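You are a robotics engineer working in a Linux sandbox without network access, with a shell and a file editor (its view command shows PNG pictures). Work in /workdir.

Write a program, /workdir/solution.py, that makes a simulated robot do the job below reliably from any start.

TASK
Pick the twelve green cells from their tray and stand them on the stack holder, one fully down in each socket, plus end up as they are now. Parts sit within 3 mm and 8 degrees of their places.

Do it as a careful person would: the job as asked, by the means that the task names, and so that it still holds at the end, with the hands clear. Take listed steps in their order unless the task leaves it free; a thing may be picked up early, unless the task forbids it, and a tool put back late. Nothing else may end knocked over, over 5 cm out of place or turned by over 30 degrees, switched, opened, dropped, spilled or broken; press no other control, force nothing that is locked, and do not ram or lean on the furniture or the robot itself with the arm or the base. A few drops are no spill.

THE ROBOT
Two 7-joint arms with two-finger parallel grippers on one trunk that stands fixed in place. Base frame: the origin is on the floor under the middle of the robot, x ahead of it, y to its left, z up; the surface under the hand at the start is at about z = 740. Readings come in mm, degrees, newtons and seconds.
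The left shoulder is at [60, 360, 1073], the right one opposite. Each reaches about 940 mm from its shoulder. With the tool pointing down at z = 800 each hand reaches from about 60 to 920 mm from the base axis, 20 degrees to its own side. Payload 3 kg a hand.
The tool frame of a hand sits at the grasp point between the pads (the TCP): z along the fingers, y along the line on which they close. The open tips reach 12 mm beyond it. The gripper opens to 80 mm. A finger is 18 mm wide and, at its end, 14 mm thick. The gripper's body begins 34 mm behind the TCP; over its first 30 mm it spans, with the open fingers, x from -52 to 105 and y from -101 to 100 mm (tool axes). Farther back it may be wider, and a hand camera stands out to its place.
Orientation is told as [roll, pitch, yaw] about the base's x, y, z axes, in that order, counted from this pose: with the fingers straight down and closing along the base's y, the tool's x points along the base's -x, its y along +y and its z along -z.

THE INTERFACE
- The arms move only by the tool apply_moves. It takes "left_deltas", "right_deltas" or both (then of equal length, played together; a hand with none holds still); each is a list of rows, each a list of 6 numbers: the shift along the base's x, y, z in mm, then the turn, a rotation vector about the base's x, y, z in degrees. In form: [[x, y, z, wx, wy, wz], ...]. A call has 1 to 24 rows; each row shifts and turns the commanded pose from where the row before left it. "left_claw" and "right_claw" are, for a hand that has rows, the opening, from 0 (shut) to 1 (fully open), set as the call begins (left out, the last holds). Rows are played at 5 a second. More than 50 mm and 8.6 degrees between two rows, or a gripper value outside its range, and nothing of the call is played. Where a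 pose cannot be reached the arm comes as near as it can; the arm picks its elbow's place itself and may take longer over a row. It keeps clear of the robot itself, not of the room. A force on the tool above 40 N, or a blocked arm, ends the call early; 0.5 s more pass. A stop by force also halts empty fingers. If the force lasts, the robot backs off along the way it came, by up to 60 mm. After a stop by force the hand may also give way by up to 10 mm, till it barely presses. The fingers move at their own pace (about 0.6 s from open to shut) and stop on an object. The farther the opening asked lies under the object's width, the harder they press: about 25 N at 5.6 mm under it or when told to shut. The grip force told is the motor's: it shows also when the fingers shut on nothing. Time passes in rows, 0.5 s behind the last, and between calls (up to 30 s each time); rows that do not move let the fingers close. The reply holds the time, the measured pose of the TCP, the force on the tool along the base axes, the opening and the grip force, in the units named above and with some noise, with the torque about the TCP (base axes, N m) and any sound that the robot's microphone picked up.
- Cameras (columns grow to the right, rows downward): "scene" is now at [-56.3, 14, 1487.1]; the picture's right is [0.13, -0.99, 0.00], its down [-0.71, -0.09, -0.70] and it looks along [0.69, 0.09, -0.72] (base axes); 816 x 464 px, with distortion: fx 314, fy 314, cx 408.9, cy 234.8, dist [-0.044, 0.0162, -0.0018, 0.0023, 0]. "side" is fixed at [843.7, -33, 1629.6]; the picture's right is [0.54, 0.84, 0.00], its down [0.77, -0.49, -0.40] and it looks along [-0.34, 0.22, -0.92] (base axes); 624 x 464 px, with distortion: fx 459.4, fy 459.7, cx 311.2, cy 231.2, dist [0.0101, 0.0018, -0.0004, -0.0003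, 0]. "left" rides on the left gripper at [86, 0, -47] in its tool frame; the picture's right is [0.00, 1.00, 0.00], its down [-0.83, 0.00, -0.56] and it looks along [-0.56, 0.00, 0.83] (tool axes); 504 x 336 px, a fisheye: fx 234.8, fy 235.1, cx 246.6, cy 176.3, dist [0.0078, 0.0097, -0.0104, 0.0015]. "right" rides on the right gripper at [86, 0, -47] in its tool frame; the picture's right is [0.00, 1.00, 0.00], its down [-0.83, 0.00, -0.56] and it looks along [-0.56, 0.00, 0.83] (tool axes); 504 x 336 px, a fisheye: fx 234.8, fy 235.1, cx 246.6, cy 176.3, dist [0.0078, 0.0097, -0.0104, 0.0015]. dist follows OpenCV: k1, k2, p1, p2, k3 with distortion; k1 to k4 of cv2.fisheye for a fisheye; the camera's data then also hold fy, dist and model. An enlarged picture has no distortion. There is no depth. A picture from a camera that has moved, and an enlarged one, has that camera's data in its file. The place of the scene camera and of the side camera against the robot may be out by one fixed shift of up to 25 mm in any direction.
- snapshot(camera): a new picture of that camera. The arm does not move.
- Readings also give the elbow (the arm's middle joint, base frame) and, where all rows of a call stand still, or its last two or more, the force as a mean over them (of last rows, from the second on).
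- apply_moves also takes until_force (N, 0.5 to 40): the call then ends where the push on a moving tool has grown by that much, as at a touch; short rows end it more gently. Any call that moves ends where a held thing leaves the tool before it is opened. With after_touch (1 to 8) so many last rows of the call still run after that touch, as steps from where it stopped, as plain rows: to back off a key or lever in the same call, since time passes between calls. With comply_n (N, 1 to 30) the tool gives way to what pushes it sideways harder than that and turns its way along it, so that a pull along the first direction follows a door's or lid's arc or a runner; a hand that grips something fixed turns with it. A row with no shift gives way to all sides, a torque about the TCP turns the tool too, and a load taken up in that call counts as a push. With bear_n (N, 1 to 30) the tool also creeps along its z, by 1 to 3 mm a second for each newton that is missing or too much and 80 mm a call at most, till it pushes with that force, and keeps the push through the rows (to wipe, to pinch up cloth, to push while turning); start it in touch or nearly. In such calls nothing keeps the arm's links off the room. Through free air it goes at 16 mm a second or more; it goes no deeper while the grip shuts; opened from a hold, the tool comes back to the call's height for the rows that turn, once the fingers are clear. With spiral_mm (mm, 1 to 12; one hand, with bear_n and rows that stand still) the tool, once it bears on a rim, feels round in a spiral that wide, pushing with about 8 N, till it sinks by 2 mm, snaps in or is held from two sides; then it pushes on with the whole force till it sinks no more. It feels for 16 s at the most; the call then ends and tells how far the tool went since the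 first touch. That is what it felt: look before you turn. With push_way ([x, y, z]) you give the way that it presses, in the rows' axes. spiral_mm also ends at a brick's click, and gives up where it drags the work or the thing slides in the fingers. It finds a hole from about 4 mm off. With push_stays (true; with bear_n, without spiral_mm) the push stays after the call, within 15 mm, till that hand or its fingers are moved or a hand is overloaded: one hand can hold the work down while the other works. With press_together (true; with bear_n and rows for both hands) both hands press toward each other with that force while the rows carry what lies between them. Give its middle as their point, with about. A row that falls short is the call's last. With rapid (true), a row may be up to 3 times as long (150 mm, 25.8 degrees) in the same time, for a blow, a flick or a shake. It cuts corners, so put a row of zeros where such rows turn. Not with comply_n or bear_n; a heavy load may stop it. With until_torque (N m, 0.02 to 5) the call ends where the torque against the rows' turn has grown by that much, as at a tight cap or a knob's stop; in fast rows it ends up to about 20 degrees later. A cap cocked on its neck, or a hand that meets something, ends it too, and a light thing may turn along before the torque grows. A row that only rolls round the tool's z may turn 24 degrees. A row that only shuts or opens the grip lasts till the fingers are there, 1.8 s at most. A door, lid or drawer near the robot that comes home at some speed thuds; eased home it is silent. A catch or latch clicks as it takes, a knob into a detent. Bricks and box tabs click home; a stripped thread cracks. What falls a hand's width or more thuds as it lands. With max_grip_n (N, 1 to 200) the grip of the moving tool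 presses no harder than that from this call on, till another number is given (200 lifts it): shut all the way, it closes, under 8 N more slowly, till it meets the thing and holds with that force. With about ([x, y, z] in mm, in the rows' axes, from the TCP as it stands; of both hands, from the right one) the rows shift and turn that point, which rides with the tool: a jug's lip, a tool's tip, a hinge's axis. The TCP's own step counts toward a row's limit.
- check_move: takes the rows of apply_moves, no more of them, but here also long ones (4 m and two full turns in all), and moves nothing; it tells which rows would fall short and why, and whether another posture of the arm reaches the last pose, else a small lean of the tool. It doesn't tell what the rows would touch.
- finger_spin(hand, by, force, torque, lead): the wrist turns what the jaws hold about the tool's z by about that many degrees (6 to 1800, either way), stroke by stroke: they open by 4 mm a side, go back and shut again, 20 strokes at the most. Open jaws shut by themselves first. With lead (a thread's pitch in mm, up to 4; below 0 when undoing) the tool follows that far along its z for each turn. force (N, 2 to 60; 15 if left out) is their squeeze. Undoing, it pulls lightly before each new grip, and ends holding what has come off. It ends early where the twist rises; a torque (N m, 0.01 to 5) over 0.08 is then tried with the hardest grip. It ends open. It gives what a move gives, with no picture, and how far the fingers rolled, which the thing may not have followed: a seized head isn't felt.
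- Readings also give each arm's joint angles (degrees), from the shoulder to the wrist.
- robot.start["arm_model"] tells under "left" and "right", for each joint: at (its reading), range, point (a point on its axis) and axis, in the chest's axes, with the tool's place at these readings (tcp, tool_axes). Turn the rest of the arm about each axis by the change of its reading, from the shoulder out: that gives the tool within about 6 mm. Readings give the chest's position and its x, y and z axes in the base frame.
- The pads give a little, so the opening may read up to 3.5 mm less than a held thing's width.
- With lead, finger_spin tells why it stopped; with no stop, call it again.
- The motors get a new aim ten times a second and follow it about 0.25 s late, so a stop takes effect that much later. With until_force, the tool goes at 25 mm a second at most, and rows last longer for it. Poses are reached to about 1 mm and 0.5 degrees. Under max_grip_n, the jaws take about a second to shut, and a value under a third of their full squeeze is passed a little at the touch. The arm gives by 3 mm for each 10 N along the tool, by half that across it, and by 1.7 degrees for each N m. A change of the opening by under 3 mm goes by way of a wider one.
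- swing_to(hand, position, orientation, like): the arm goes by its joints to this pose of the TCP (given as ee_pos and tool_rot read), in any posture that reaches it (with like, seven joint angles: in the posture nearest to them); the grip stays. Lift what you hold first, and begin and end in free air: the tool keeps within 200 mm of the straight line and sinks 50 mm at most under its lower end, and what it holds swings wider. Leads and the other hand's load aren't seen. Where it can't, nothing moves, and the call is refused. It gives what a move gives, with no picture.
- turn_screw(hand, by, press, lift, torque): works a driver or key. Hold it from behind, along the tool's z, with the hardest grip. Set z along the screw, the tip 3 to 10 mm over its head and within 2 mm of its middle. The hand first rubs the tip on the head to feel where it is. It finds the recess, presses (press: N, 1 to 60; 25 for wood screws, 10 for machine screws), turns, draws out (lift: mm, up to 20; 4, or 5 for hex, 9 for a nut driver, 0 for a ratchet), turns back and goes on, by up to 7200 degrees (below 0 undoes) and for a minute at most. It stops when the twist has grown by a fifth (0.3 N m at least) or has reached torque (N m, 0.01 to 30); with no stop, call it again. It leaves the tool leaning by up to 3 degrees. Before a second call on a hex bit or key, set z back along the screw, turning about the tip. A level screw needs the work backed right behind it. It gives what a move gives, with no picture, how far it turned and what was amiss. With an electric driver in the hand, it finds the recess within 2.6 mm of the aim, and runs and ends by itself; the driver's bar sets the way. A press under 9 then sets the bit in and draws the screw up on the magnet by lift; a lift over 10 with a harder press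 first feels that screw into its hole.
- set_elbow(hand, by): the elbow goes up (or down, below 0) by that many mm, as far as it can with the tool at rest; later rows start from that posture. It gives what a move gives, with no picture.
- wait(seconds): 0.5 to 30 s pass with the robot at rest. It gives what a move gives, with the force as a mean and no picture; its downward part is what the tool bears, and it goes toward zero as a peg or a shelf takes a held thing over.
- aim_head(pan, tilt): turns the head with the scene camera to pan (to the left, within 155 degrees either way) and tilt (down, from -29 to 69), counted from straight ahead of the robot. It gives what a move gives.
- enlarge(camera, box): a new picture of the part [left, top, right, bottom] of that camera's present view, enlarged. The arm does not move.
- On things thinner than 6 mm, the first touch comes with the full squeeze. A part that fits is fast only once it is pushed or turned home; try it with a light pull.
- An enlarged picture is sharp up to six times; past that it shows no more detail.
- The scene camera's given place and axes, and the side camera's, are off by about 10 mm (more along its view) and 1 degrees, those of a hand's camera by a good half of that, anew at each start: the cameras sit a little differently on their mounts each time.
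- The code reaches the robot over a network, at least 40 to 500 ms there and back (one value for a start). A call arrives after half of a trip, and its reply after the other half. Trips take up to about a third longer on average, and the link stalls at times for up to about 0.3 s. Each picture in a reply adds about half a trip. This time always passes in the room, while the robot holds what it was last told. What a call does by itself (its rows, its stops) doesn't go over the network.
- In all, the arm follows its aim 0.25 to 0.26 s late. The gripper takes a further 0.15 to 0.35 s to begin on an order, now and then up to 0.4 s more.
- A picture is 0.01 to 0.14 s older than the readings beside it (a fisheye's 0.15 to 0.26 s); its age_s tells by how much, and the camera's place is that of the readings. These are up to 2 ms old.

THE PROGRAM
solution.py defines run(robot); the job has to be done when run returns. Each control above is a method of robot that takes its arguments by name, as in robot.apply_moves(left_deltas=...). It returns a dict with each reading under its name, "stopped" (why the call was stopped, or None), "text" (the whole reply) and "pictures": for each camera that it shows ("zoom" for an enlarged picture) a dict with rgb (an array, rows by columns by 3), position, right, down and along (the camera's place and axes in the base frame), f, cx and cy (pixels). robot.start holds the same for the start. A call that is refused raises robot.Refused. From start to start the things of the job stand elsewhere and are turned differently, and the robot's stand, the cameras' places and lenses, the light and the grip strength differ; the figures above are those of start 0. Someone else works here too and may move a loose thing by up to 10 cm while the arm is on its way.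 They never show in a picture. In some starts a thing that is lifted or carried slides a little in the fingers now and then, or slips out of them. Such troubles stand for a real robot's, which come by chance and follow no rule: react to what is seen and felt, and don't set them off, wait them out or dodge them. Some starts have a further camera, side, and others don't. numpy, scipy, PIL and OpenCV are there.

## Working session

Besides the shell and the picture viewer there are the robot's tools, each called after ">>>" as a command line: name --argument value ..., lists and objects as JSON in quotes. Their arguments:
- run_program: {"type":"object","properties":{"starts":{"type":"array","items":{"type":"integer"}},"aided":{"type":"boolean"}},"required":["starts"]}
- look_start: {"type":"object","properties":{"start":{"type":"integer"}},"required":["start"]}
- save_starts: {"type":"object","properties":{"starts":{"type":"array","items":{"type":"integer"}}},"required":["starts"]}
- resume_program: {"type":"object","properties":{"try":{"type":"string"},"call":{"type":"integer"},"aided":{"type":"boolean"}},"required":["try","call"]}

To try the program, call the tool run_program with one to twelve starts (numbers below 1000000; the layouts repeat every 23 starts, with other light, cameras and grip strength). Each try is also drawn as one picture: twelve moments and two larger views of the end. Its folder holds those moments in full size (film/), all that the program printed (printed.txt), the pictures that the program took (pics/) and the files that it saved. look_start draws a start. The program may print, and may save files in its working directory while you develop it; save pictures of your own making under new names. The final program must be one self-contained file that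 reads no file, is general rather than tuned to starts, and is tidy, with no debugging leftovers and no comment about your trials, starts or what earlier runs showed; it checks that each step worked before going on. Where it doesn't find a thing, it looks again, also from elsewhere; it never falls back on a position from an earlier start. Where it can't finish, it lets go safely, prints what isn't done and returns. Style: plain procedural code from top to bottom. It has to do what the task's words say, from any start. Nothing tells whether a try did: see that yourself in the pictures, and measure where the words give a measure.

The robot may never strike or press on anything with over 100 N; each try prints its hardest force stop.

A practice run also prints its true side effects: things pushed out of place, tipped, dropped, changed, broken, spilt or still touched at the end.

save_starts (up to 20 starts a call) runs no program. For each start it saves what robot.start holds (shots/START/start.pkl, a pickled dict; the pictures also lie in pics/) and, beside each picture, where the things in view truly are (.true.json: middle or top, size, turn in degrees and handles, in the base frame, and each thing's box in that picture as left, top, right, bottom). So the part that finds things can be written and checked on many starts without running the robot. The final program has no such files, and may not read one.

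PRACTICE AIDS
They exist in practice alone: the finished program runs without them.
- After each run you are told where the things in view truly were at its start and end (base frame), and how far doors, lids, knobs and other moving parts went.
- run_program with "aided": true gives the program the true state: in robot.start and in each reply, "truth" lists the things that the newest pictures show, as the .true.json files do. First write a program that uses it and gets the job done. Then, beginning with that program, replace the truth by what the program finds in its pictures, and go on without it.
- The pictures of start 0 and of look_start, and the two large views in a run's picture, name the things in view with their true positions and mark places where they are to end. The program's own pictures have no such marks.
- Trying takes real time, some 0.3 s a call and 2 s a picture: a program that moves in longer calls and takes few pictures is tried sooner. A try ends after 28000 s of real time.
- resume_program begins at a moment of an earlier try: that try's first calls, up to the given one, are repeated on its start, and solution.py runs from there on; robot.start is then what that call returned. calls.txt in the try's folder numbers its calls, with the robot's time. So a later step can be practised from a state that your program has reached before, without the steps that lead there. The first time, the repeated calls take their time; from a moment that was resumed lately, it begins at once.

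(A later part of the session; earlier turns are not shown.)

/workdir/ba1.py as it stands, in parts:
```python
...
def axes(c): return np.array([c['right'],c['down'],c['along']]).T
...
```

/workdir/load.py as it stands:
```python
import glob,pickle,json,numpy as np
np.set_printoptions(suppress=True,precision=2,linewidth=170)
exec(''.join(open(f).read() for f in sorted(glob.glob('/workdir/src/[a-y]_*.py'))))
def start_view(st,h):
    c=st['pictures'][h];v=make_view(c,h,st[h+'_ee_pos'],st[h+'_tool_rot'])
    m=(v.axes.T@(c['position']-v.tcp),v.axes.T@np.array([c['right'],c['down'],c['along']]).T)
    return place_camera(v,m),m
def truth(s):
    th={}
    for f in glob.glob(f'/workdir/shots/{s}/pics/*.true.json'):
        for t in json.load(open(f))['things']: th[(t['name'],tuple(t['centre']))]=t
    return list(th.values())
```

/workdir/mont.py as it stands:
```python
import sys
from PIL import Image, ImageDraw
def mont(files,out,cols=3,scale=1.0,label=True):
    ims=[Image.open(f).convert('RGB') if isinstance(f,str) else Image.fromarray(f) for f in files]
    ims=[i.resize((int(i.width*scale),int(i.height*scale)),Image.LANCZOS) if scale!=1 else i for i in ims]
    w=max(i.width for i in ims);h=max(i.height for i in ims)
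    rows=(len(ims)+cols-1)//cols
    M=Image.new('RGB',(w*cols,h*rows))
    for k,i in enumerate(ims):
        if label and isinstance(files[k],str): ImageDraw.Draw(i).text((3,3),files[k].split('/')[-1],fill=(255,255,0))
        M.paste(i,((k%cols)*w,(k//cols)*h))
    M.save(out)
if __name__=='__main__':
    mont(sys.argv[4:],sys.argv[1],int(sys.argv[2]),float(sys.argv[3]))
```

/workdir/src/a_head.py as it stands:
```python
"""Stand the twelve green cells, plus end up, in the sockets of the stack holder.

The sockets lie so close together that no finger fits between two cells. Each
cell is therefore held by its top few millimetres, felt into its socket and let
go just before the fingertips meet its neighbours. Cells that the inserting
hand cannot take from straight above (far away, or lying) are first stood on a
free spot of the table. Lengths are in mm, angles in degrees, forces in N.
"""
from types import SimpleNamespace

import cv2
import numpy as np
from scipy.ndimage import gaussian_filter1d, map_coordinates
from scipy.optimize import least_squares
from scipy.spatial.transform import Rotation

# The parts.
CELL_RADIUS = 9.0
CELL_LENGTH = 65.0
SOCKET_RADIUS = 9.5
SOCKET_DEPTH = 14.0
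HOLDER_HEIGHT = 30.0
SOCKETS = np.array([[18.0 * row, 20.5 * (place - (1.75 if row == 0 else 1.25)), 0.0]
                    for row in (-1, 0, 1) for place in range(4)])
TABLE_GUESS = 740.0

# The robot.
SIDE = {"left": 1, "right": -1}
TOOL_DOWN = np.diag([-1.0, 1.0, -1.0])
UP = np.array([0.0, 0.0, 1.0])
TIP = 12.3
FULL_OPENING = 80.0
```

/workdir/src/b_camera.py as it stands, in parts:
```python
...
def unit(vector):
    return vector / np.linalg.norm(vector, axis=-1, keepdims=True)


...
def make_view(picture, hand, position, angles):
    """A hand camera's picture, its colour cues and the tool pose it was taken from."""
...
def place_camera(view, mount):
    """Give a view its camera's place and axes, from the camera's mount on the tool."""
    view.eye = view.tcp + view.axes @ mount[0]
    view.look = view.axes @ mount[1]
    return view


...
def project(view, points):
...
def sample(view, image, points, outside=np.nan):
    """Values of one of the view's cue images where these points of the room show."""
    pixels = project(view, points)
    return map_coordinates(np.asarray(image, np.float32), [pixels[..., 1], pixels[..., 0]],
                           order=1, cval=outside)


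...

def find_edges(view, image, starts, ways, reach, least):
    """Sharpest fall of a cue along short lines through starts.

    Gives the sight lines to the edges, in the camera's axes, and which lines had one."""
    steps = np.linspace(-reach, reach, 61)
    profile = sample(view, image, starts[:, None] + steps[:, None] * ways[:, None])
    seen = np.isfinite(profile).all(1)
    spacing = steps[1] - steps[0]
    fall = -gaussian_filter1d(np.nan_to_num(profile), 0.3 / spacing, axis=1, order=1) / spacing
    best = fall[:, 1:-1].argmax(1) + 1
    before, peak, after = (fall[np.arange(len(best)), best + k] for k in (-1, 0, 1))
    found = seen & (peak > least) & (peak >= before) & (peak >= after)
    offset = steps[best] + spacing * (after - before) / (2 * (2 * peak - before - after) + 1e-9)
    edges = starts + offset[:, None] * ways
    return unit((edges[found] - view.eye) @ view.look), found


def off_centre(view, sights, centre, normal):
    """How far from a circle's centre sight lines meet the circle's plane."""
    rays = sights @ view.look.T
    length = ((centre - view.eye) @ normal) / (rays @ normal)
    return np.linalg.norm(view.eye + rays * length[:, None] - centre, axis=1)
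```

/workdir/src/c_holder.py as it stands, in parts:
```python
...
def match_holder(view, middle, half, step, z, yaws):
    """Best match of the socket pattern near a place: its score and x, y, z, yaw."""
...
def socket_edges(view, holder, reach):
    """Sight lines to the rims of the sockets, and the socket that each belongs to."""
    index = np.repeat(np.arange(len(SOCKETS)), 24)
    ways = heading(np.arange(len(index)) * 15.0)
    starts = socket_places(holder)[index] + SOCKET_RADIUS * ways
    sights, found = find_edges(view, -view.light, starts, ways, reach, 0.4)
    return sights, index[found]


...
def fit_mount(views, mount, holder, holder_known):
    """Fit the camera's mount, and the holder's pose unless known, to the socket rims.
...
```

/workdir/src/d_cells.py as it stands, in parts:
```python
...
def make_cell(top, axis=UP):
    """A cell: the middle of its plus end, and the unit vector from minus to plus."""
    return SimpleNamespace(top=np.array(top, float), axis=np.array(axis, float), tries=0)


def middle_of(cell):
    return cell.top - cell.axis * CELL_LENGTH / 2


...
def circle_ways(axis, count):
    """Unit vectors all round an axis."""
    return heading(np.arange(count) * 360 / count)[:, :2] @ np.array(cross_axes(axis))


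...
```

View /workdir/start0/pics/000_scene.png

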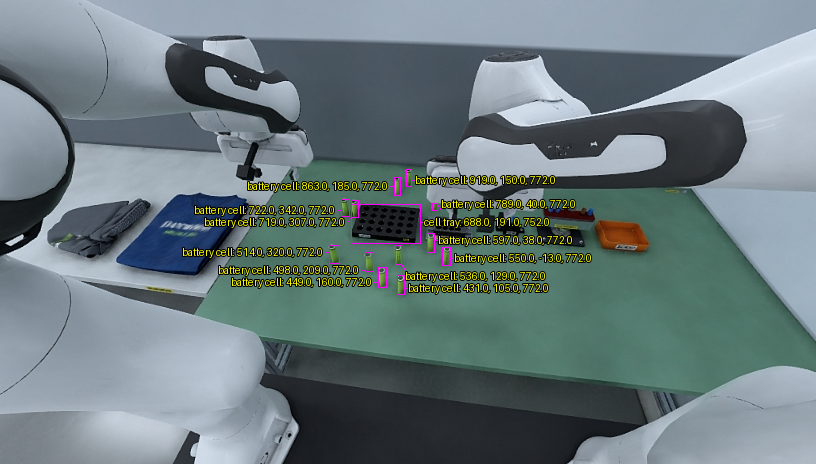

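View /workdir/start0/pics/000_right.png

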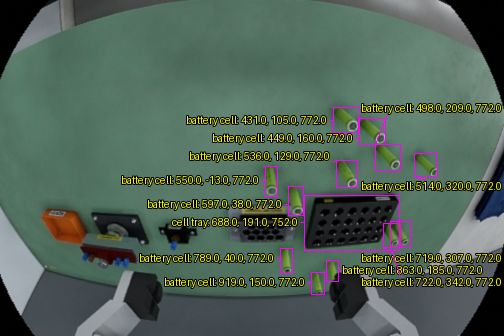

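```bash
cd /workdir; cat e3.py; echo ------; cat e2.py; echo -----; cat ba1.py; ls runs/006_start0 runs/006_start0/pics; cat runs/006_start0/printed.txt | cut -c1-220 | head -80
```

```text
def run(robot):
    d=Dev(robot)
    d.go('left',[450,450,1050])
    def raw(rows,**k):
        d.o=o=robot.apply_moves(right_deltas=[list(map(float,r))+[0]*(6-len(r)) for r in rows],**k)
        print('raw',np.sum([r[:3] for r in rows],0).round(1),k,'->',o['right_ee_pos'],o['right_tool_rot'],o.get('right_mean force',o['right_wrist_force']),o['right_width'],o['time_s'],o['stopped'])
        return o
    Z=[0,0,0]
    d.go('right',[688,-19,900],(0,0,90),claw=0.45)
    for r in [[0,0,-3]]*4+[[0,0,3]]*2+[[0,0,-3]]*2+[[.4,0,0]]*3+[[-.4,0,0]]*3+[[0,.4,0]]*3+[[0,-.4,0]]*3+[Z]*2: raw([r,Z,Z])
    S=[(706.1,-44.5),(706.1,-24),(706.1,-3.5),(688.1,-34.25),(688.1,-13.75),(688.1,6.75)]
    OFF=[(1.5,0),(0,1.5),(-1.2,-1.2),(0,-1.5),(-1.5,0),(0,3)]
    for k,((cx,cy),(sx,sy),off) in enumerate(zip([(597,38),(550,-13),(536,129),(449,160),(431,105),(498,209)],S,OFF)):
        g=7
        print('--- k',k,off)
        gy=3 if k==5 else 0
        d.go('right',[cx,cy+gy,850],(0,0,90),claw=0.45)
        d.go('right',[cx,cy+gy,817.3-g+3],(0,0,90))
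        d.go('right',[cx,cy+gy,817.3-g],(0,0,90))
        raw([Z]*4,right_claw=0)
        zg=d.pos('right')[2]
        if k==5:
            d.zoom('right',[160,140,340,335],'held')
            print([t for t in d.log[-1]['truth'] if t['name']=='battery cell' and abs(t['centre'][0]-cx)<10 and abs(t['centre'][1]-cy)<10])
        d.go('right',[cx,cy,zg+86],(0,0,90))
        d.go('right',[sx,sy,zg+86],(0,0,90))
        d.go('right',[sx,sy,zg+35],(0,0,90))
        d.go('right',[sx+off[0],sy+off[1],zg+32],(0,0,90))
        if k%2==0:
            o=raw([Z]*3,bear_n=4,spiral_mm=3)
            print(o['text'].split('head pan')[1])
        else:
            raw([[0,0,-1]]*4,until_force=2)
            a=np.arange(23)*np.pi/4;r=np.r_[np.linspace(0,2.5,20),1.6,.8,0]
            P=np.c_[r*np.cos(a),r*np.sin(a),0*a]
            o=raw(list(np.diff(P,axis=0)),bear_n=2)
            print(o['text'].split('head pan')[1])
        print('bottom z',740+d.pos('right')[2]-zg)
        d.zoom('right',[160,140,340,335],'in')
        print([(t['centre'],t['tilt']) for t in d.log[-1]['truth'] if t['name']=='battery cell' and abs(t['centre'][0]-690)<40 and abs(t['centre'][1]+19)<60])
        raw([Z]*3,right_claw=0.3)
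        d.go('right',[sx,sy,870],(0,0,90))
    d.snap('right')
    d.save()
------
def run(robot):
    d=Dev(robot)
    d.go('left',[450,450,1050])
    S=[(706.1,-44.5),(706.1,-24),(706.1,-3.5),(688.1,-34.25),(688.1,-13.75)]
    for (cx,cy),g,(sx,sy) in zip([(597,38),(550,-13),(536,129),(449,160),(431,105)],[20,9,7,5,4],S):
        print('--- g',g)
        d.go('right',[cx,cy,850],(0,0,90),claw=0.45)
        d.go('right',[cx,cy,817.3-g+3],(0,0,90))
        d.go('right',[cx,cy,817.3-g],(0,0,90))
        d.zoom('right',[170,190,330,335],'pre')
        d.go('right',d.pos('right'),(0,0,90),claw=0,still=4)
        zg=d.pos('right')[2]
        d.go('right',[cx,cy,zg+80],(0,0,90))
        d.zoom('right',[160,140,340,335],'held')
        d.go('right',[sx,sy,zg+80],(0,0,90))
        d.go('right',[sx,sy,zg+35],(0,0,90))
        d.go('right',[sx,sy,zg+33],(0,0,90))
        d.zoom('right',[160,140,340,335],'above')
        d.go('right',[sx,sy,zg+5],(0,0,90),step=2,until_force=4)
        print('bottom z',740+d.pos('right')[2]-zg, d.o['right_wrist_force'],d.o['right_ft_torque'])
        d.go('right',d.pos('right'),(0,0,90),claw=0.3,still=3)
        d.go('right',[sx,sy,870],(0,0,90))
        d.zoom('right',[160,100,340,280],'after')
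        print([t['centre'] for t in d.log[-1]['truth'] if t['name']=='battery cell' and abs(t['centre'][0]-690)<40 and abs(t['centre'][1]+19)<60] if d.log[-1]['truth'] else None)
    d.snap('right')
    d.save()
-----
import numpy as np;np.set_printoptions(suppress=True)
from devlib import *
from scipy.optimize import least_squares
from scipy.ndimage import map_coordinates
log=pickle.load(open('runs/005_start0/log.pkl','rb'))
def rays(c,uv):
    u=(uv[...,0]-c['cx'])/c['f'];v=(uv[...,1]-c['cy'])/c.get('fy',c['f'])
    if c.get('model')=='fisheye':
        td=np.hypot(u,v)+1e-12;t=td.copy();k=c['dist']
        for _ in range(10): t=td/(1+k[0]*t**2+k[1]*t**4+k[2]*t**6+k[3]*t**8)
        return np.stack([u/td*np.sin(t),v/td*np.sin(t),np.cos(t)],-1)
    return np.stack([u,v,np.ones_like(u)],-1)
def axes(c): return np.array([c['right'],c['down'],c['along']]).T
def fix(c,e):
    A=axes(c);c=dict(c);c['position']=c['position']+A@e[:3];A=A@R.from_rotvec(e[3:6],degrees=True).as_matrix()
    c['right'],c['down'],c['along']=A.T;return c
def onplane(c,d,z):
    w=d@axes(c).T;return c['position']+w*((z-c['position'][2])/w[...,2])[...,None]
for kind in("zoom","zoomtcp"):
  obs=[]
  for L in log:
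    if L['tag']!='zoom': continue
    c=L['pic'];g=c['rgb'].astype(np.float32).mean(2)
    A=rotm(L['rot'])@R0
    if kind=='zoomtcp':
        c=dict(c);c['position']=L['pos']+A@[85.6,0,-47.7]
    if kind=='full': print('cam in tool',np.round(A.T@(c['position']-L['pos']),2),np.round(A.T@c['along'],4),np.round(A.T@c['right'],4))
    m=(g<40).astype(np.uint8)
    cs,_=cv2.findContours(m,cv2.RETR_LIST,cv2.CHAIN_APPROX_NONE)
    hs=[]
    for k in cs:
        k=k[:,0].astype(float)
        if len(k)<20 or k.min()<2 or k[:,0].max()>g.shape[1]-3 or k[:,1].max()>g.shape[0]-3: continue
        P=onplane(c,rays(c,k),770)[:,:2];ctr=(P.max(0)+P.min(0))/2;r=np.linalg.norm(P-ctr,axis=1)
        if not(8<r.mean()<10.5 and r.std()<.5 and abs(ctr[1]+17)<55): continue
        a=np.linspace(0,2*np.pi,48,endpoint=False);rr=r.mean()+np.linspace(-1.5,1.2,55)
        Q=np.zeros((48,55,3));Q[...,0]=ctr[0]+np.cos(a)[:,None]*rr;Q[...,1]=ctr[1]+np.sin(a)[:,None]*rr;Q[...,2]=770
        uv=project(c,Q);pr=map_coordinates(g,[uv[...,1],uv[...,0]],order=1)
        i=(pr>42).argmax(1);ok=i>0;n=np.arange(48)[ok];i=i[ok]
        t=((42-pr[n,i-1])/(pr[n,i]-pr[n,i-1]))[:,None]
        hs.append((ctr,rays(c,uv[n,i-1]*(1-t)+uv[n,i]*t)))
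    obs.append((c,hs))
  print([len(h) for c,h in obs])
  C0=np.array([[688+17.3*(i-1),-17+20*(j-1.5)+(5 if i!=1 else -5)] for i in range(3) for j in range(4)])
  data=[]
  for c,hs in obs:
    if not hs: continue
    ct=np.array([h[0] for h in hs])
    best=min(((np.linalg.norm(ct[:,None]+[dx,dy]-C0,axis=2).min(1).mean()+0.02*np.hypot(dx,dy),dx,dy) for dx in range(-12,13) for dy in range(-12,13)))
    idx=np.linalg.norm(ct[:,None]+best[1:]-C0,axis=2).argmin(1)
    data.append((c,np.concatenate([np.full(len(h[1]),i) for h,i in zip(hs,idx)]),np.concatenate([h[1] for h in hs])))
  def res(x,split=False):
    out=[]
    for c,idx,d in data:
        P=onplane(fix(c,x[:6]),d,x[6])[:,:2]-x[8:].reshape(12,2)[idx]
        r=np.linalg.norm(P,axis=1)
        out.append(r-x[7])
        if split:
            n=P/r[:,None];s=np.linalg.lstsq(np.c_[n,np.ones(len(n))],r-x[7],rcond=None)[0];print('  view shift',s.round(2),(r-x[7]).std().round(3))
    return np.concatenate(out)
  s=least_squares(res,np.r_[np.zeros(6),770,9.3,C0.ravel()],loss='soft_l1',f_scale=.2)
  print(kind,s.x[:8].round(2),s.fun.std());print(s.x[8:].reshape(12,2).round(2));res(s.x,True)
runs/006_start0:
calls.txt
film
film.png
log.pkl
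pics
printed.txt
solution.py

runs/006_start0/pics:
000_left.json
000_left.png
000_right.json
000_right.png
000_scene.json
000_scene.png
000_side.json
000_side.png
006_zoom.json
006_zoom.png
010_zoom.json
010_zoom.png
014_zoom.json
014_zoom.png
020_zoom.json
020_zoom.png
025_zoom.json
025_zoom.png
028_zoom.json
028_zoom.png
033_zoom.json
033_zoom.png
038_zoom.json
038_zoom.png
043_zoom.json
043_zoom.png
047_zoom.json
047_zoom.png
052_zoom.json
052_zoom.png
056_zoom.json
056_zoom.png
062_zoom.json
062_zoom.png
065_zoom.json
065_zoom.png
070_zoom.json
070_zoom.png
075_zoom.json
075_zoom.png
080_zoom.json
080_zoom.png
084_zoom.json
084_zoom.png
089_zoom.json
089_zoom.png
094_zoom.json
094_zoom.png
095_right.json
095_right.png
go left [ 450  450 1050] (0, 0, 0) -> [449.3, 449.5, 1050.0] [0.0, 0.0, 0.0] F [-0.28, 0.43, 0.1] w 79.7 0.1 None t 1.7
--- g 20
go right [597  38 850] (0, 0, 90) -> [598.4, 38.4, 849.6] [0.0, -0.1, 89.9] F [0.42, 0.03, -0.25] w 36.6 0.1 None t 5.2
go right [597.   38.  800.3] (0, 0, 90) -> [595.7, 37.1, 800.1] [0.0, -0.1, 89.8] F [0.08, 0.13, -0.62] w 36.6 0.0 None t 6.7
go right [597.   38.  797.3] (0, 0, 90) -> [597.6, 38.4, 797.5] [0.0, -0.1, 90.3] F [0.07, 0.16, -0.01] w 36.6 0.1 None t 8.0
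go right [597.6  38.4 797.5] (0, 0, 90) -> [597.4, 38.4, 797.6] [0.0, 0.4, 89.9] F [-0.08, -0.16, -0.13] w 17.5 25.0 None t 10.1
go right [597.   38.  877.6] (0, 0, 90) -> [597.1, 37.8, 878.5] [-0.1, -0.2, 89.9] F [-0.52, 0.0, -0.21] w 17.5 24.7 None t 11.8
go right [706.1 -44.5 877.6] (0, 0, 90) -> [706.5, -44.8, 877.7] [0.2, 0.0, 90.0] F [0.33, -0.09, -0.54] w 17.5 24.8 None t 14.0
go right [706.1 -44.5 832.6] (0, 0, 90) -> [705.8, -44.2, 832.2] [-0.1, 0.0, 90.1] F [0.26, 0.09, -0.83] w 17.5 24.5 None t 15.5
go right [706.1 -44.5 830.6] (0, 0, 90) -> [706.2, -45.4, 830.7] [-0.1, 0.0, 90.0] F [0.14, -0.07, -0.59] w 17.5 25.2 None t 16.8
go right [706.1 -44.5 802.6] (0, 0, 90) -> [706.0, -43.8, 813.7] [-0.1, 0.0, 90.0] F [-0.3, 0.1, 0.9] w 17.5 25.1 stopped in row 11 (right hand): the force on the tool changed by as much as was asked; the commanded pose 
bottom z 756.1 [-0.3, 0.1, 0.9] [-0.01, -0.01, 0.03]
go right [706.  -43.8 813.7] (0, 0, 90) -> [706.1, -43.9, 813.7] [0.4, 0.0, 90.0] F [-0.36, -0.06, -0.44] w 23.5 0.0 None t 21.5
go right [706.1 -44.5 870. ] (0, 0, 90) -> [705.9, -44.0, 870.2] [0.0, 0.0, 90.0] F [-0.23, -0.2, 0.54] w 23.5 0.1 None t 23.1
[[706.0, -44.0, 788.0]]
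--- g 9
go right [550 -13 850] (0, 0, 90) -> [550.9, -13.2, 850.9] [-0.1, 0.0, 90.0] F [-0.33, 0.24, 0.21] w 35.6 0.1 None t 25.5
go right [550.  -13.  811.3] (0, 0, 90) -> [549.4, -12.5, 810.7] [0.0, 0.0, 90.1] F [0.2, 0.11, -0.04] w 35.6 0.1 None t 27.0
go right [550.  -13.  808.3] (0, 0, 90) -> [550.5, -13.4, 808.7] [0.0, 0.0, 90.0] F [0.15, 0.15, -0.15] w 35.6 0.1 None t 28.3
go right [550.5 -13.4 808.7] (0, 0, 90) -> [550.5, -13.4, 807.8] [-0.1, 0.0, 90.0] F [0.11, 0.03, 0.01] w 17.3 24.7 None t 30.8
go right [550.  -13.  887.8] (0, 0, 90) -> [548.6, -13.0, 888.0] [0.0, 0.0, 90.0] F [0.15, 0.2, -0.23] w 17.3 25.3 None t 32.5
go right [706.1 -24.  887.8] (0, 0, 90) -> [706.2, -24.5, 887.4] [-0.1, 0.0, 90.0] F [0.78, 0.08, -0.54] w 17.3 25.2 None t 34.9
go right [706.1 -24.  842.8] (0, 0, 90) -> [706.3, -24.2, 843.0] [0.0, 0.0, 90.0] F [0.22, 0.44, -0.51] w 17.3 24.9 None t 36.4
go right [706.1 -24.  840.8] (0, 0, 90) -> [706.2, -24.2, 840.9] [0.0, 0.0, 90.0] F [0.3, 0.07, -0.42] w 17.3 24.8 None t 37.8
go right [706.1 -24.  812.8] (0, 0, 90) -> [706.1, -23.2, 837.6] [0.0, 0.0, 90.0] F [-0.1, 0.4, 0.0] w 17.3 25.1 stopped in row 5 (right hand): the force on the tool changed by as much as was asked; the commanded pose no
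bottom z 769.8 [-0.1, 0.4, 0.0] [-0.03, -0.07, 0.03]
go right [706.1 -23.2 837.6] (0, 0, 90) -> [706.1, -23.2, 837.6] [0.0, 0.0, 90.0] F [0.04, -0.15, 0.14] w 24.4 0.0 None t 41.8
go right [706.1 -24.  870. ] (0, 0, 90) -> [706.4, -24.2, 869.1] [0.0, 0.0, 90.0] F [-0.07, 0.17, 0.57] w 24.4 0.0 None t 43.1
[[706.0, -24.0, 788.0], [706.0, -45.0, 788.0]]
--- g 7
go right [536 129 850] (0, 0, 90) -> [535.7, 129.6, 851.4] [0.0, 0.0, 90.1] F [-0.48, 0.57, 0.0] w 36.4 0.1 None t 46.0
go right [536.  129.  813.3] (0, 0, 90) -> [536.1, 128.6, 813.3] [0.0, 0.0, 90.0] F [0.39, 0.05, -0.25] w 36.4 0.1 None t 47.5
go right [536.  129.  810.3] (0, 0, 90) -> [536.0, 128.6, 810.3] [0.0, 0.0, 90.0] F [0.12, -0.26, -0.14] w 36.4 0.0 None t 48.8
go right [536.  128.6 810.3] (0, 0, 90) -> [536.0, 128.6, 810.3] [0.0, 0.0, 90.0] F [0.13, -0.02, 0.04] w 17.2 24.6 None t 51.4
go right [536.  129.  890.3] (0, 0, 90) -> [536.0, 129.2, 889.7] [0.0, 0.0, 90.0] F [-0.26, -0.15, 0.03] w 17.2 25.0 None t 53.1
go right [706.1  -3.5 890.3] (0, 0, 90) -> [705.6, -4.5, 890.5] [0.0, 0.0, 90.0] F [0.23, -0.17, -0.68] w 17.2 24.9 None t 56.0
go right [706.1  -3.5 845.3] (0, 0, 90) -> [705.9, -3.0, 845.0] [0.0, 0.0, 90.1] F [0.01, 0.12, -1.17] w 17.2 24.1 None t 57.5
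go right [706.1  -3.5 843.3] (0, 0, 90) -> [706.6, -4.1, 843.4] [0.0, 0.0, 90.0] F [0.08, 0.2, -0.31] w 17.2 24.6 None t 58.8
go right [706.1  -3.5 815.3] (0, 0, 90) -> [706.4, -3.0, 840.3] [0.0, 0.0, 90.0] F [-0.1, 0.6, 0.2] w 17.2 24.8 stopped in row 4 (right hand): the force on the tool changed by as much as was asked; the commanded pose now
bottom z 770.0 [-0.1, 0.6, 0.2] [-0.03, 0.03, 0.01]
go right [706.4  -3.  840.3] (0, 0, 90) -> [706.5, -3.0, 840.3] [0.0, 0.0, 90.0] F [-0.15, -0.05, 0.1] w 24.0 0.1 None t 62.5
go right [706.1  -3.5 870. ] (0, 0, 90) -> [706.2, -3.7, 870.4] [0.0, 0.0, 90.0] F [-0.17, -0.12, 0.2] w 24.0 0.0 None t 63.8
[[706.0, -4.0, 788.0], [706.0, -24.0, 788.0], [706.0, -45.0, 788.0]]
--- g 5
go right [449 160 850] (0, 0, 90) -> [448.8, 159.9, 849.9] [0.0, 0.0, 90.0] F [-0.42, -0.02, 0.12] w 36.0 0.1 None t 67.1
go right [449.  160.  815.3] (0, 0, 90) -> [448.8, 160.1, 814.7] [0.0, -0.1, 90.0] F [0.0, 0.14, -0.75] w 36.0 0.2 None t 68.4
go right [449.  160.  812.3] (0, 0, 90) -> [448.7, 159.9, 812.1] [0.0, 0.0, 90.0] F [-0.22, 0.11, -0.22] w 36.0 0.0 None t 69.7
go right [448.7 159.9 812.1] (0, 0, 90) -> [448.7, 159.9, 812.1] [0.0, 0.0, 90.0] F [0.05, 0.06, 0.12] w 16.9 24.5 None t 72.2
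go right [449.  160.  892.1] (0, 0, 90) -> [449.8, 160.0, 892.8] [0.0, 0.0, 90.0] F [-0.07, -0.01, -0.19] w 16.9 24.9 None t 73.9
go right [688.1 -34.2 892.1] (0, 0, 90) -> [687.7, -34.2, 891.3] [0.0, 0.4, 89.7] F [0.41, -0.45, -0.35] w 16.9 24.8 None t 77.1
go right [688.1 -34.2 847.1] (0, 0, 90) -> [689.1, -33.7, 847.2] [0.3, 0.0, 90.2] F [0.21, -0.01, -0.46] w 16.9 25.6 None t 78.6
go right [688.1 -34.2 845.1] (0, 0, 90) -> [688.1, -34.8, 845.0] [-0.2, 0.0, 90.2] F [0.2, 0.21, -0.08] w 16.9 25.2 None t 79.9
go right [688.1 -34.2 817.1] (0, 0, 90) -> [687.5, -34.7, 833.2] [-0.2, 0.0, 89.7] F [0.7, -0.4, -0.4] w 16.9 24.6 stopped in row 9 (right hand): the force on the tool changed by as much as was asked; the commanded pose 
bottom z 761.1 [0.7, -0.4, -0.4] [0.02, -0.01, -0.03]
go right [687.5 -34.7 833.2] (0, 0, 90) -> [687.5, -34.7, 833.5] [-0.2, 0.0, 90.2] F [-0.59, 0.11, 0.8] w 23.9 0.1 None t 84.3
go right [688.1 -34.2 870. ] (0, 0, 90) -> [688.1, -35.2, 869.6] [0.3, 0.0, 90.2] F [-0.28, 0.2, -0.01] w 23.9 0.1 None t 85.8
[[706.0, -4.0, 788.0], [688.0, -34.0, 788.0], [706.0, -24.0, 788.0], [706.0, -45.0, 788.0]]
--- g 4
go right [431 105 850] (0, 0, 90) -> [430.7, 105.6, 849.6] [0.3, 0.0, 89.7] F [-0.27, 0.19, -0.1] w 35.6 0.2 None t 89.0
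go right [431.  105.  816.3] (0, 0, 90) -> [431.1, 104.1, 816.2] [-0.1, 0.0, 90.1] F [0.33, 0.21, -0.4] w 35.6 0.1 None t 90.3
go right [431.  105.  813.3] (0, 0, 90) -> [431.2, 105.2, 813.7] [-0.1, 0.0, 90.1] F [0.04, -0.11, 0.36] w 35.6 0.0 None t 91.7
go right [431.2 105.2 813.7] (0, 0, 90) -> [431.3, 105.3, 813.7] [-0.1, -0.1, 90.1] F [0.22, 0.03, -0.1] w 17.1 25.2 None t 93.7
go right [431.  105.  893.7] (0, 0, 90) -> [430.7, 104.6, 893.6] [-0.1, 0.0, 89.7] F [-0.3, -0.05, -0.09] w 17.1 24.5 None t 95.4
go right [688.1 -13.8 893.7] (0, 0, 90) -> [688.2, -12.0, 893.8] [-0.1, 0.0, 90.2] F [0.05, -0.13, -0.16] w 17.1 25.4 None t 98.7
go right [688.1 -13.8 848.7] (0, 0, 90) -> [687.7, -14.4, 848.7] [0.1, 0.1, 89.7] F [-0.24, 0.17, -0.61] w 17.1 24.9 None t 100.3
go right [688.1 -13.8 846.7] (0, 0, 90) -> [688.3, -13.5, 847.4] [0.1, -0.2, 90.1] F [-0.07, -0.01, -0.65] w 17.1 24.9 None t 101.6
go right [688.1 -13.8 818.7] (0, 0, 90) -> [688.3, -12.8, 833.5] [0.1, -0.2, 90.1] F [-0.8, -0.1, 0.1] w 17.1 24.8 stopped in row 10 (right hand): the force on the tool changed by as much as was asked; the commanded pose
bottom z 759.8 [-0.8, -0.1, 0.1] [0.02, -0.01, -0.01]
go right [688.3 -12.8 833.5] (0, 0, 90) -> [688.7, -13.3, 833.3] [-0.1, 0.2, 90.1] F [0.04, 0.04, 0.59] w 24.2 0.0 None t 106.2
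go right [688.1 -13.8 870. ] (0, 0, 90) -> [687.5, -13.8, 870.8] [-0.1, -0.1, 89.8] F [0.04, 0.08, 0.28] w 24.2 0.1 None t 107.7
[[706.0, -4.0, 788.0], [688.0, -34.0, 788.0], [688.0, -14.0, 788.0], [706.0, -24.0, 788.0], [706.0, -45.0, 788.0]]
```

```bash
cd /workdir; python3 mont.py pics/m.png 4 0.7 runs/006_start0/pics/0{43,47,52,56,62,65,70,75,80,84,89,94}_zoom.png
```

```text
(no output)
```

View /workdir/pics/m.png

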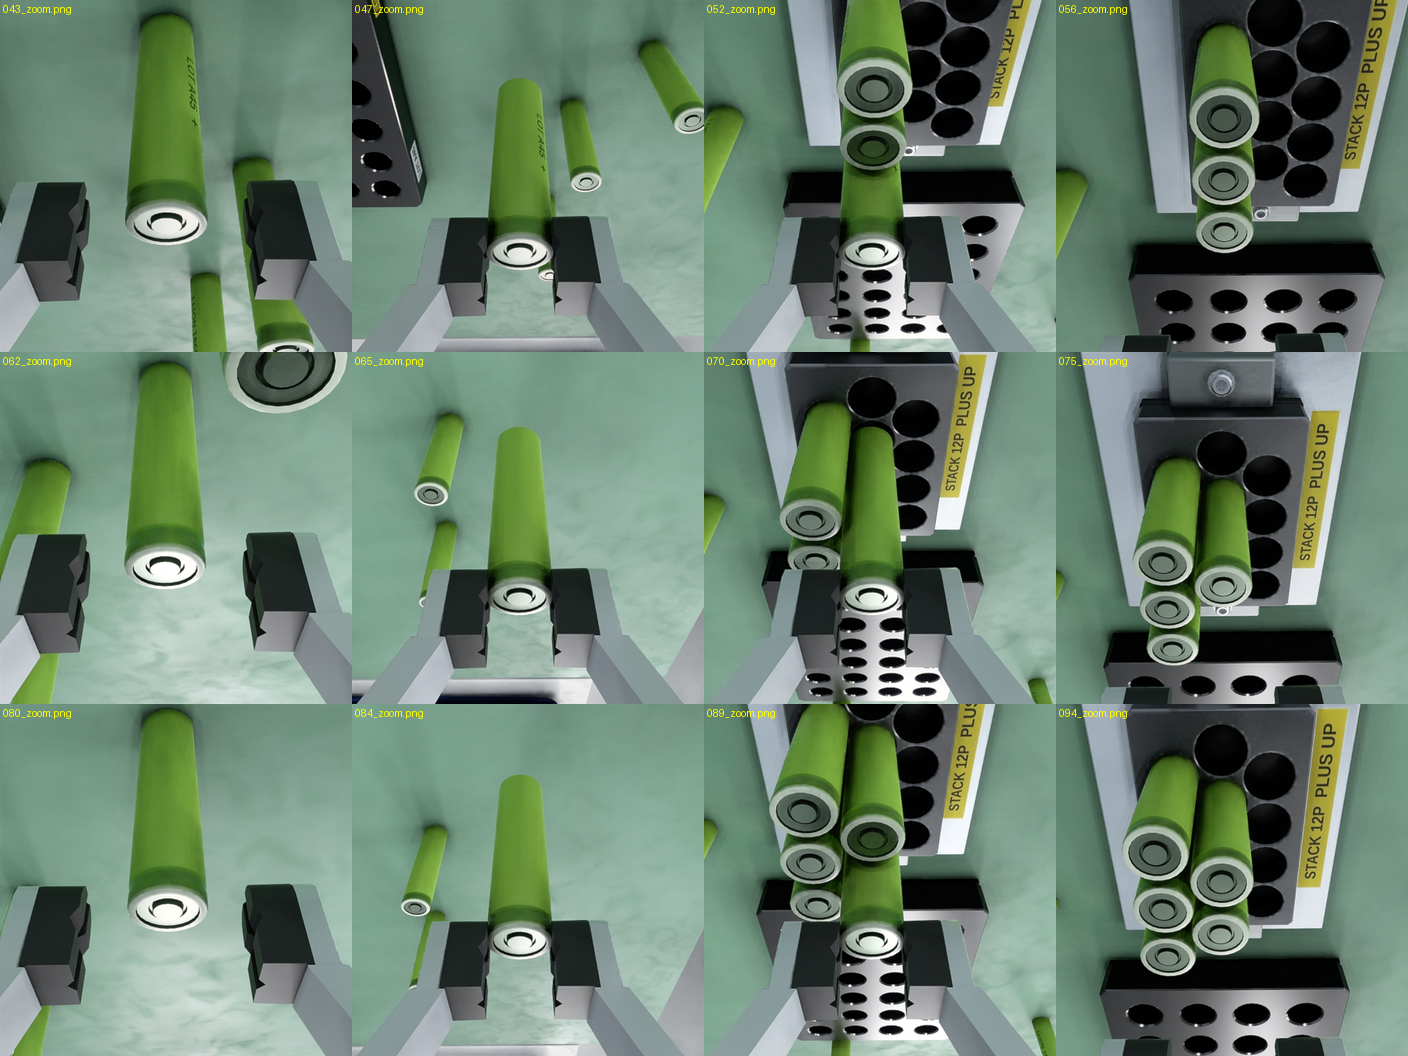

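```bash
cd /workdir; df -h . | tail -1; grep -m3 -n "stopped in row" runs/006_start0/printed.txt | cut -c150-700; echo; grep -n "sank\|bear" runs/007_start0/printed.txt | cut -c1-420 | head -12; head -12 runs/006_start0/calls.txt | cut -c1-250; cat runs/006_start0/pics/006_zoom.json; python3 - <<'E'
import pickle
st=pickle.load(open('shots/0/start.pkl','rb'))
print([k for k in st]); print(st['arm_model']['right'])
E
```

```text
/dev/vda        252G  1.7G   80G   3% /
the force on the tool changed by as much as was asked; the commanded pose now lies on the row's line, as far along as the tool got t 20.0
e force on the tool changed by as much as was asked; the commanded pose now lies on the row's line, as far along as the tool got t 39.7
 force on the tool changed by as much as was asked; the commanded pose now lies on the row's line, as far along as the tool got t 60.6

34:raw [0 0 0] {'bear_n': 4, 'spiral_mm': 3} -> [708.5, -42.1, 826.3] [0.5, 0.5, 90.4] [-0.68, -0.22, 2.77] 17.4 58.9 stopped in row 3 (right hand): it sank and bears again, or is held from two sides; the commanded pose is now the measured one
36:stopped in row 3 (right hand): it sank and bears again, or is held from two sides; the commanded pose is now the measured one
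51:raw [-0. -0.  0.] {'bear_n': 2} -> [705.5, -23.0, 835.6] [0.2, 0.1, 90.1] [0.0, 0.0, -0.9] 17.2 82.7 None
66:raw [0 0 0] {'bear_n': 4, 'spiral_mm': 3} -> [707.2, -6.6, 826.7] [0.4, 0.2, 90.0] [-0.52, 0.02, 2.48] 17.4 107.9 stopped in row 3 (right hand): it sank and bears again, or is held from two sides; the commanded pose is now the measured one
68:stopped in row 3 (right hand): it sank and bears again, or is held from two sides; the commanded pose is now the measured one
83:raw [-0. -0.  0.] {'bear_n': 2} -> [687.5, -34.8, 833.4] [-0.1, -0.2, 90.1] [0.5, 1.8, 1.5] 17.3 133.0 None
98:raw [0 0 0] {'bear_n': 4, 'spiral_mm': 3} -> [688.1, -12.5, 833.2] [-0.4, 0.2, 90.4] [-0.28, -0.48, 2.24] 17.5 156.2 stopped in row 3 (right hand): it sank and bears again, or is held from two sides; the commanded pose is now the measured one
100:stopped in row 3 (right hand): it sank and bears again, or is held from two sides; the commanded pose is now the measured one
116:raw [-0. -0.  0.] {'bear_n': 2} -> [688.4, 9.9, 833.3] [0.1, 0.1, 89.7] [-1.2, 0.3, 2.9] 17.5 181.9 None
1 1.7 s apply_moves
2 5.2 s apply_moves
3 6.7 s apply_moves
4 8.0 s apply_moves
5 8.2 s enlarge
6 10.1 s apply_moves
7 11.8 s apply_moves
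8 12.0 s enlarge
9 14.0 s apply_moves
10 15.5 s apply_moves
11 16.8 s apply_moves
12 17.0 s enlarge
{"position": [596.7, -47.4, 845.0], "right": [-1.0, -0.0046, -0.0001], "down": [-0.0038, 0.826, 0.5636], "along": [-0.0024, 0.5636, -0.826], "f": 598.2, "cx": 240.1, "cy": -16.4, "age_s": 0.238}['stopped', 'text', 'time_s', 'left_ee_pos', 'left_tool_rot', 'left_wrist_force', 'left_ft_torque', 'left_width', 'left_finger_force', 'left_joint angles', 'left_elbow', 'right_ee_pos', 'right_tool_rot', 'right_wrist_force', 'right_ft_torque', 'right_width', 'right_finger_force', 'right_joint angles', 'right_elbow', 'chest position', 'chest axes', 'head pan, tilt', 'pictures', 'arm_model']
{'at': [31.47, -14.94, 9.3, 134.7, 2.76, 60.08, 39.08], 'range': [[-164.0, 164.0], [-99.0, 99.0], [-164.0, 164.0], [6.0, 174.0], [-164.0, 164.0], [-33.0, 179.0], [-209.0, 119.0]], 'point': [[60.0, -360.0, 0.0], [60.0, -360.0, 0.0], [-9.5, -402.5, 305.3], [50.7, -350.1, 326.3], [338.4, -111.3, 206.2], [338.4, -111.3, 206.2], [406.7, -55.8, 99.2]], 'axis': [[0.0, 0.0, 1.0], [-0.522, 0.8529, 0.0], [-0.2198, -0.1346, 0.9662], [-0.6483, 0.7602, -0.0416], [0.6728, 0.5464, -0.4988], [-0.6304, 0.7763, 0.0001], [-0.0001, 0.0, -1.0]], 'slides': [False, False, False, False, False, False, False], 'tcp': [406.7, -55.8, -0.8], 'tool_axes': [[-1.0, 0.0, 0.0001], [0.0, 1.0, 0.0], [-0.0001, 0.0, -1.0]]}
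```

```bash
cd /workdir; cat > src/e_fit.py <<'E'


def outline_of(view, cell):
    """Points on a cell's outline in a view, the outward ways there, and which lie on the ring."""
    toward = view.eye - cell.top
    above = toward @ cell.axis
    toward = toward - above * cell.axis
    facing = CELL_RADIUS / np.linalg.norm(toward)
    toward = unit(toward)
    side = np.cross(cell.axis, toward)
    depths = np.linspace(10, CELL_LENGTH - 4, 14)[:, None]
    flank_ways = np.repeat([facing * toward + side, facing * toward - side], len(depths), 0)
    flank = cell.top - np.vstack([depths, depths]) * cell.axis + CELL_RADIUS * unit(flank_ways)
    ways = circle_ways(cell.axis, 40)
    near = ways @ toward
    ring_ways = ways[(above > 0) | (near > 0.3)]
    ring = cell.top + RING_RADIUS * ring_ways
    if above > 0:
        ring -= RING_DEPTH * np.outer(ring_ways @ toward > facing, cell.axis)
    foot_ways = ways[near > 0.3] if above > -CELL_LENGTH else ways[near < -0.3]
    foot = cell.top - cell.axis * CELL_LENGTH + FOOT_RADIUS * foot_ways
    points = np.vstack([ring, foot, flank])
    tangents = np.vstack([np.cross(cell.axis, ring_ways), np.cross(cell.axis, foot_ways),
                          np.tile(cell.axis, (len(flank), 1))])
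    outward = unit(np.cross(tangents, points - view.eye))
    centres = np.vstack([np.tile(cell.top if above > 0 else middle_of(cell), (len(ring), 1)),
                         np.tile(middle_of(cell), (len(foot) + len(flank), 1))])
    inward = np.cross(np.cross(unit(points - view.eye), centres - view.eye), points - view.eye)
    outward *= np.sign(np.sum(outward * inward, 1))[:, None]
    return points, outward, np.arange(len(points)) < len(ring)
E
cat >> src/a_head.py <<'E'
RING_RADIUS = 9.0
RING_DEPTH = 0.0
FOOT_RADIUS = 9.0
E
cat > t4.py <<'E'
exec(open('load.py').read())
from mont import mont
st=pickle.load(open('shots/0/start.pkl','rb'));v0,m0=start_view(st,'right')
log=pickle.load(open('runs/005_start0/log.pkl','rb'))
import time
views=[]
for L in log:
    if L['tag']!='zoom':continue
    v=place_camera(make_view(L['pic'],'right',L['pos'],L['rot']),m0)
    t=time.time();sc,H=match_holder(v,[688,-19],90,1.0,770,[0]);v.holder=H;views.append(v)
    print(L['pos'],L['rot'],'%.2f'%sc,H,'%.1f'%(time.time()-t))
for sel in [range(12),[0,3,6,9],[1,4,7,10],[2,5,8,11]]:
    t=time.time();m,H,a=fit_mount([views[i] for i in sel],m0,views[0].holder,False)
    print(m[0],Rotation.from_matrix(m[1]@m0[1].T).as_rotvec(degrees=True),H,a,time.time()-t)
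    if len(sel)==12: pickle.dump((m,H),open('mount0.pkl','wb'))
E
python3 t4.py
```

```text
[687.9  11.5 875. ] [0.0, 0.0, 0.0] 0.74 [700. -21. 770.   0.] 0.0
[687.2  10.9 964.5] [0.0, 0.0, 0.0] 0.73 [699. -21. 770.   0.] 0.0
[689.7  10.2 875.3] [0.0, 0.2, -59.8] 0.71 [693. -30. 770.   0.] 0.0
[647.2  61.5 856. ] [0.1, -0.3, -0.5] 0.77 [703. -24. 770.   0.] 0.0
[728.4 -39.1 855.5] [-0.1, 0.1, 0.2] 0.66 [698. -18. 770.   0.] 0.0
[688.1  10.6 874.5] [0.1, 0.1, 60.0] 0.78 [694. -11. 770.   0.] 0.0
[688.6  12.  875. ] [0.0, 0.2, 119.8] 0.79 [683.  -9. 770.   0.] 0.0
[687.9  11.1 874.8] [0.0, 0.0, -179.9] 0.76 [677. -19. 770.   0.] 0.0
[687.   11.7 964.8] [0.0, 0.0, -179.9] 0.73 [677. -18. 770.   0.] 0.0
[688.3  10.4 875.5] [0.2, -0.1, 90.2] 0.76 [689.  -8. 770.   0.] 0.0
[648.3  10.5 875.8] [0.0, -20.2, -0.3] 0.66 [704. -22. 770.   0.] 0.0
[687.6  10.6 874.7] [0.0, 15.0, 20.1] 0.80 [699. -16. 770.   0.] 0.0
[ 93.17   0.4  -42.07] [-0.28  0.53  0.2 ] [688.   -18.99 769.7   -0.03] 0.9114583333333334 0.39074134826660156
[ 93.68   0.89 -86.93] [0.01 0.32 0.02] [688.11 -19.   815.17   0.25] 0.9427083333333334 0.1616230010986328
[ 93.09   0.71 -41.77] [-0.24  0.52  0.32] [688.04 -19.01 769.65  -0.12] 0.8732638888888888 0.16103410720825195
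[ 93.02   0.05 -41.46] [-0.35  0.52  0.14] [687.97 -18.96 769.34  -0.  ] 0.921875 0.1498420238494873
```

```bash
cd /workdir; cat > src/e_fit.py <<'E'


def outline_of(view, cell):
    """Points on a cell's outline in a view, the outward ways there, and which lie on the ring."""
    toward = view.eye - cell.top
    above = toward @ cell.axis
    toward = toward - above * cell.axis
    facing = CELL_RADIUS / np.linalg.norm(toward)
    toward = unit(toward)
    side = np.cross(cell.axis, toward)
    ways = circle_ways(cell.axis, 40)
    near = ways @ toward
    ring_ways = ways[(above > 0) | (near > 0.3)]
    foot_ways = ways[near > 0.3] if above > -CELL_LENGTH else ways[near < -0.3]
    flank_ways = np.repeat(unit(facing * toward + np.array([side, -side])), 14, 0)
    ways = np.vstack([ring_ways, foot_ways, flank_ways])
    depths = np.r_[RING_DEPTH * (ring_ways @ toward > facing) * (above > 0),
                   np.full(len(foot_ways), CELL_LENGTH), np.tile(np.linspace(10, 61, 14), 2)]
    points = cell.top - np.outer(depths, cell.axis) + CELL_RADIUS * ways
    tangents = np.cross(cell.axis, ways)
    tangents[-len(flank_ways):] = cell.axis
    outward = unit(np.cross(tangents, points - view.eye))
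    on_ring = np.arange(len(points)) < len(ring_ways)
    inner = np.where((on_ring & (above > 0))[:, None], cell.top, middle_of(cell))
    return points, outward * np.sign(np.sum(outward * (points - inner), 1))[:, None], on_ring


def fit_cell(views, cell, stiffness, reaches=(3.0, 1.5, 1.0)):
    """Fit a cell's pose to its edges, and tell what share of its outline was found there.

    stiffness is a 6 x 6 matrix that holds the shift of the top, and the turn, near the guess."""
    fitted, total = cell, np.zeros(6)
    for reach in reaches:
        slopes, offsets, count = [], [], 0
        for view in views:
            points, outward, on_ring = outline_of(view, fitted)
            count += len(points)
            for part, cue, least in ((on_ring, view.white, 0.12), (~on_ring, view.lime, 0.25)):
                offset, found = edge_offsets(view, cue, points[part], outward[part], reach, least)
                lever = np.radians(np.cross(points[part] - fitted.top, outward[part]))
                slopes.append(np.c_[outward[part], lever][found])
                offsets.append(offset[found])
        slopes, offsets = np.vstack(slopes), np.concatenate(offsets)
        step = np.zeros(6)
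        for scale in np.geomspace(reach, reach / 4, 6):
            weight = 1 / (1 + ((slopes @ step - offsets) / scale) ** 2)
            step = np.linalg.solve((slopes.T * weight) @ slopes + stiffness,
                                   (slopes.T * weight) @ offsets - stiffness @ total)
        total += step
        fitted = make_cell(cell.top + total[:3],
                           Rotation.from_rotvec(total[3:], degrees=True).apply(cell.axis))
    return fitted, np.sum(abs(slopes @ step - offsets) < 0.5) / count
E
python3 - <<'E'
s=open('/workdir/src/b_camera.py').read()
old=s[s.index('def find_edges'):s.index('def off_centre')]
new='''def edge_offsets(view, image, starts, ways, reach, least):
    """Where a cue falls most sharply along short lines through starts, and which lines had that."""
    steps = np.linspace(-reach, reach, 61)
    profile = sample(view, image, starts[:, None] + steps[:, None] * ways[:, None])
    seen = np.isfinite(profile).all(1)
    spacing = steps[1] - steps[0]
    fall = -gaussian_filter1d(np.nan_to_num(profile), 0.3 / spacing, axis=1, order=1) / spacing
    best = fall[:, 1:-1].argmax(1) + 1
    before, peak, after = (fall[np.arange(len(best)), best + k] for k in (-1, 0, 1))
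    found = seen & (peak > least) & (peak >= before) & (peak >= after)
    return steps[best] + spacing * (after - before) / (2 * (2 * peak - before - after) + 1e-9), found


'''
open('/workdir/src/b_camera.py','w').write(s.replace(old,new))
s=open('/workdir/src/c_holder.py').read()
s=s.replace('''    sights, found = find_edges(view, -view.light, starts, ways, reach, 0.4)
    return sights, index[found]''','''    offset, found = edge_offsets(view, -view.light, starts, ways, reach, 0.4)
    sights = unit((starts + offset[:, None] * ways - view.eye) @ view.look)
    return sights[found], index[found]''')
open('/workdir/src/c_holder.py','w').write(s)
E
cat >> load.py <<'E'
def overlay(rgb,v,cells,col=(255,0,0),k=1):
    im=cv2.resize(np.ascontiguousarray(rgb),None,fx=k,fy=k,interpolation=cv2.INTER_CUBIC) if k!=1 else rgb.copy()
    for c in cells:
        for u in project(v,outline_of(v,c)[0]):
            if abs(u).max()<3000: cv2.circle(im,tuple(((u+.5)*k-.5).round().astype(int).tolist()),1,col,-1)
    return im
E
cat > t5.py <<'E'
exec(open('load.py').read())
from mont import mont
m,H=pickle.load(open('mount0.pkl','rb'))
log=pickle.load(open('runs/006_start0/log.pkl','rb'))
XY=[(597,38),(550,-13),(536,129),(449,160),(431,105)];S=[(706.1,-44.5),(706.1,-24),(706.1,-3.5),(688.1,-34.25),(688.1,-13.75)]
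k=-1;ims=[]
for L in log:
    if L['tag'] not in('pre','held','above','after'):continue
    v=place_camera(make_view(L['pic'],'right',L['pos'],L['rot']),m)
    if L['tag']=='pre':
        k+=1;c=make_cell([*XY[k],805]);st=np.diag([.01]*3+[100]*3);zg=L['pos'][2];loc=v.axes.T@(c.top-v.tcp)*[1,0,1]
    elif L['tag']=='after': c=make_cell([*S[k],821]);st=np.diag([.01]*3+[100]*3)
    else: c=make_cell(v.tcp+v.axes@loc,-v.axes[:,2]);st=np.diag([.01]*6)
    f,a=fit_cell([v],c,st)
    print(L['tag'],'d_tool',v.axes.T@(f.top-c.top),'foot',v.axes.T@(f.top-65*f.axis-c.top+65*c.axis),'tilt',np.degrees(v.axes.T@f.axis)[:2],'%.2f'%a)
    ims.append(overlay(L['pic']['rgb'],v,[f]))
mont(ims[4:16],'pics/m.png',4,.75)
E
python3 t5.py
```

```text
pre d_tool [-0.38  0.35  0.91] foot [-0.38  0.35  0.91] tilt [-0.1  0. ] 0.89
held d_tool [-2.07  0.03  2.13] foot [-1.65 -0.08  2.13] tilt [-0.37  0.1 ] 0.85
above d_tool [-0.31  0.07  0.11] foot [0.73 0.08 0.1 ] tilt [-0.91 -0.02] 0.86
after d_tool [ 1.96  0.51 -2.  ] foot [ 1.96  0.51 -2.  ] tilt [ 0. -0.] 0.74
pre d_tool [-0.39  0.47  0.6 ] foot [-0.39  0.47  0.6 ] tilt [0. 0.] 0.85
held d_tool [-3.58  0.01  1.62] foot [-2.35  1.27  1.6 ] tilt [-1.09 -1.11] 0.92
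above d_tool [ 2.57  0.53 -1.28] foot [ 6.78 -2.26 -1.48] tilt [-3.71  2.46] 0.54
after d_tool [ 1.6  0.  -0.9] foot [ 1.6  0.  -0.9] tilt [ 0. -0.] 0.47
pre d_tool [-0.7   0.05  1.08] foot [-0.7   0.05  1.08] tilt [-0.  0.] 0.81
held d_tool [-0.8  -0.03  0.98] foot [-1.09  0.05  0.98] tilt [ 0.26 -0.08] 0.80
above d_tool [ 2.15 -0.02 -1.02] foot [ 0.66 -0.09 -1.04] tilt [1.31 0.06] 0.51
after d_tool [ 1.61  0.34 -1.8 ] foot [ 1.62  0.34 -1.8 ] tilt [-0.  0.] 0.56
pre d_tool [-1.14 -0.03  1.4 ] foot [-1.14 -0.03  1.4 ] tilt [-0.  0.] 0.85
held d_tool [-3.55 -0.06  2.77] foot [-2.32 -0.4   2.76] tilt [-1.08  0.29] 0.85
above d_tool [ 3.85 -0.81 -2.12] foot [ 1.57  0.17 -2.17] tilt [ 2.01 -0.87] 0.67
after d_tool [0.31 0.7  0.53] foot [0.31 0.7  0.53] tilt [-0.    0.29] 0.51
pre d_tool [-0.39  0.06  1.33] foot [-0.38  0.06  1.33] tilt [-0.  -0.1] 0.85
held d_tool [-3.28  0.12  3.15] foot [-1.93  0.42  3.13] tilt [-1.18 -0.26] 0.82
above d_tool [-0.52 -0.02  0.68] foot [-3.78  0.55  0.6 ] tilt [ 2.87 -0.51] 0.49
after d_tool [ 1.54 -0.2  -1.57] foot [ 1.54 -0.2  -1.57] tilt [-0.1 -0.1] 0.48
```

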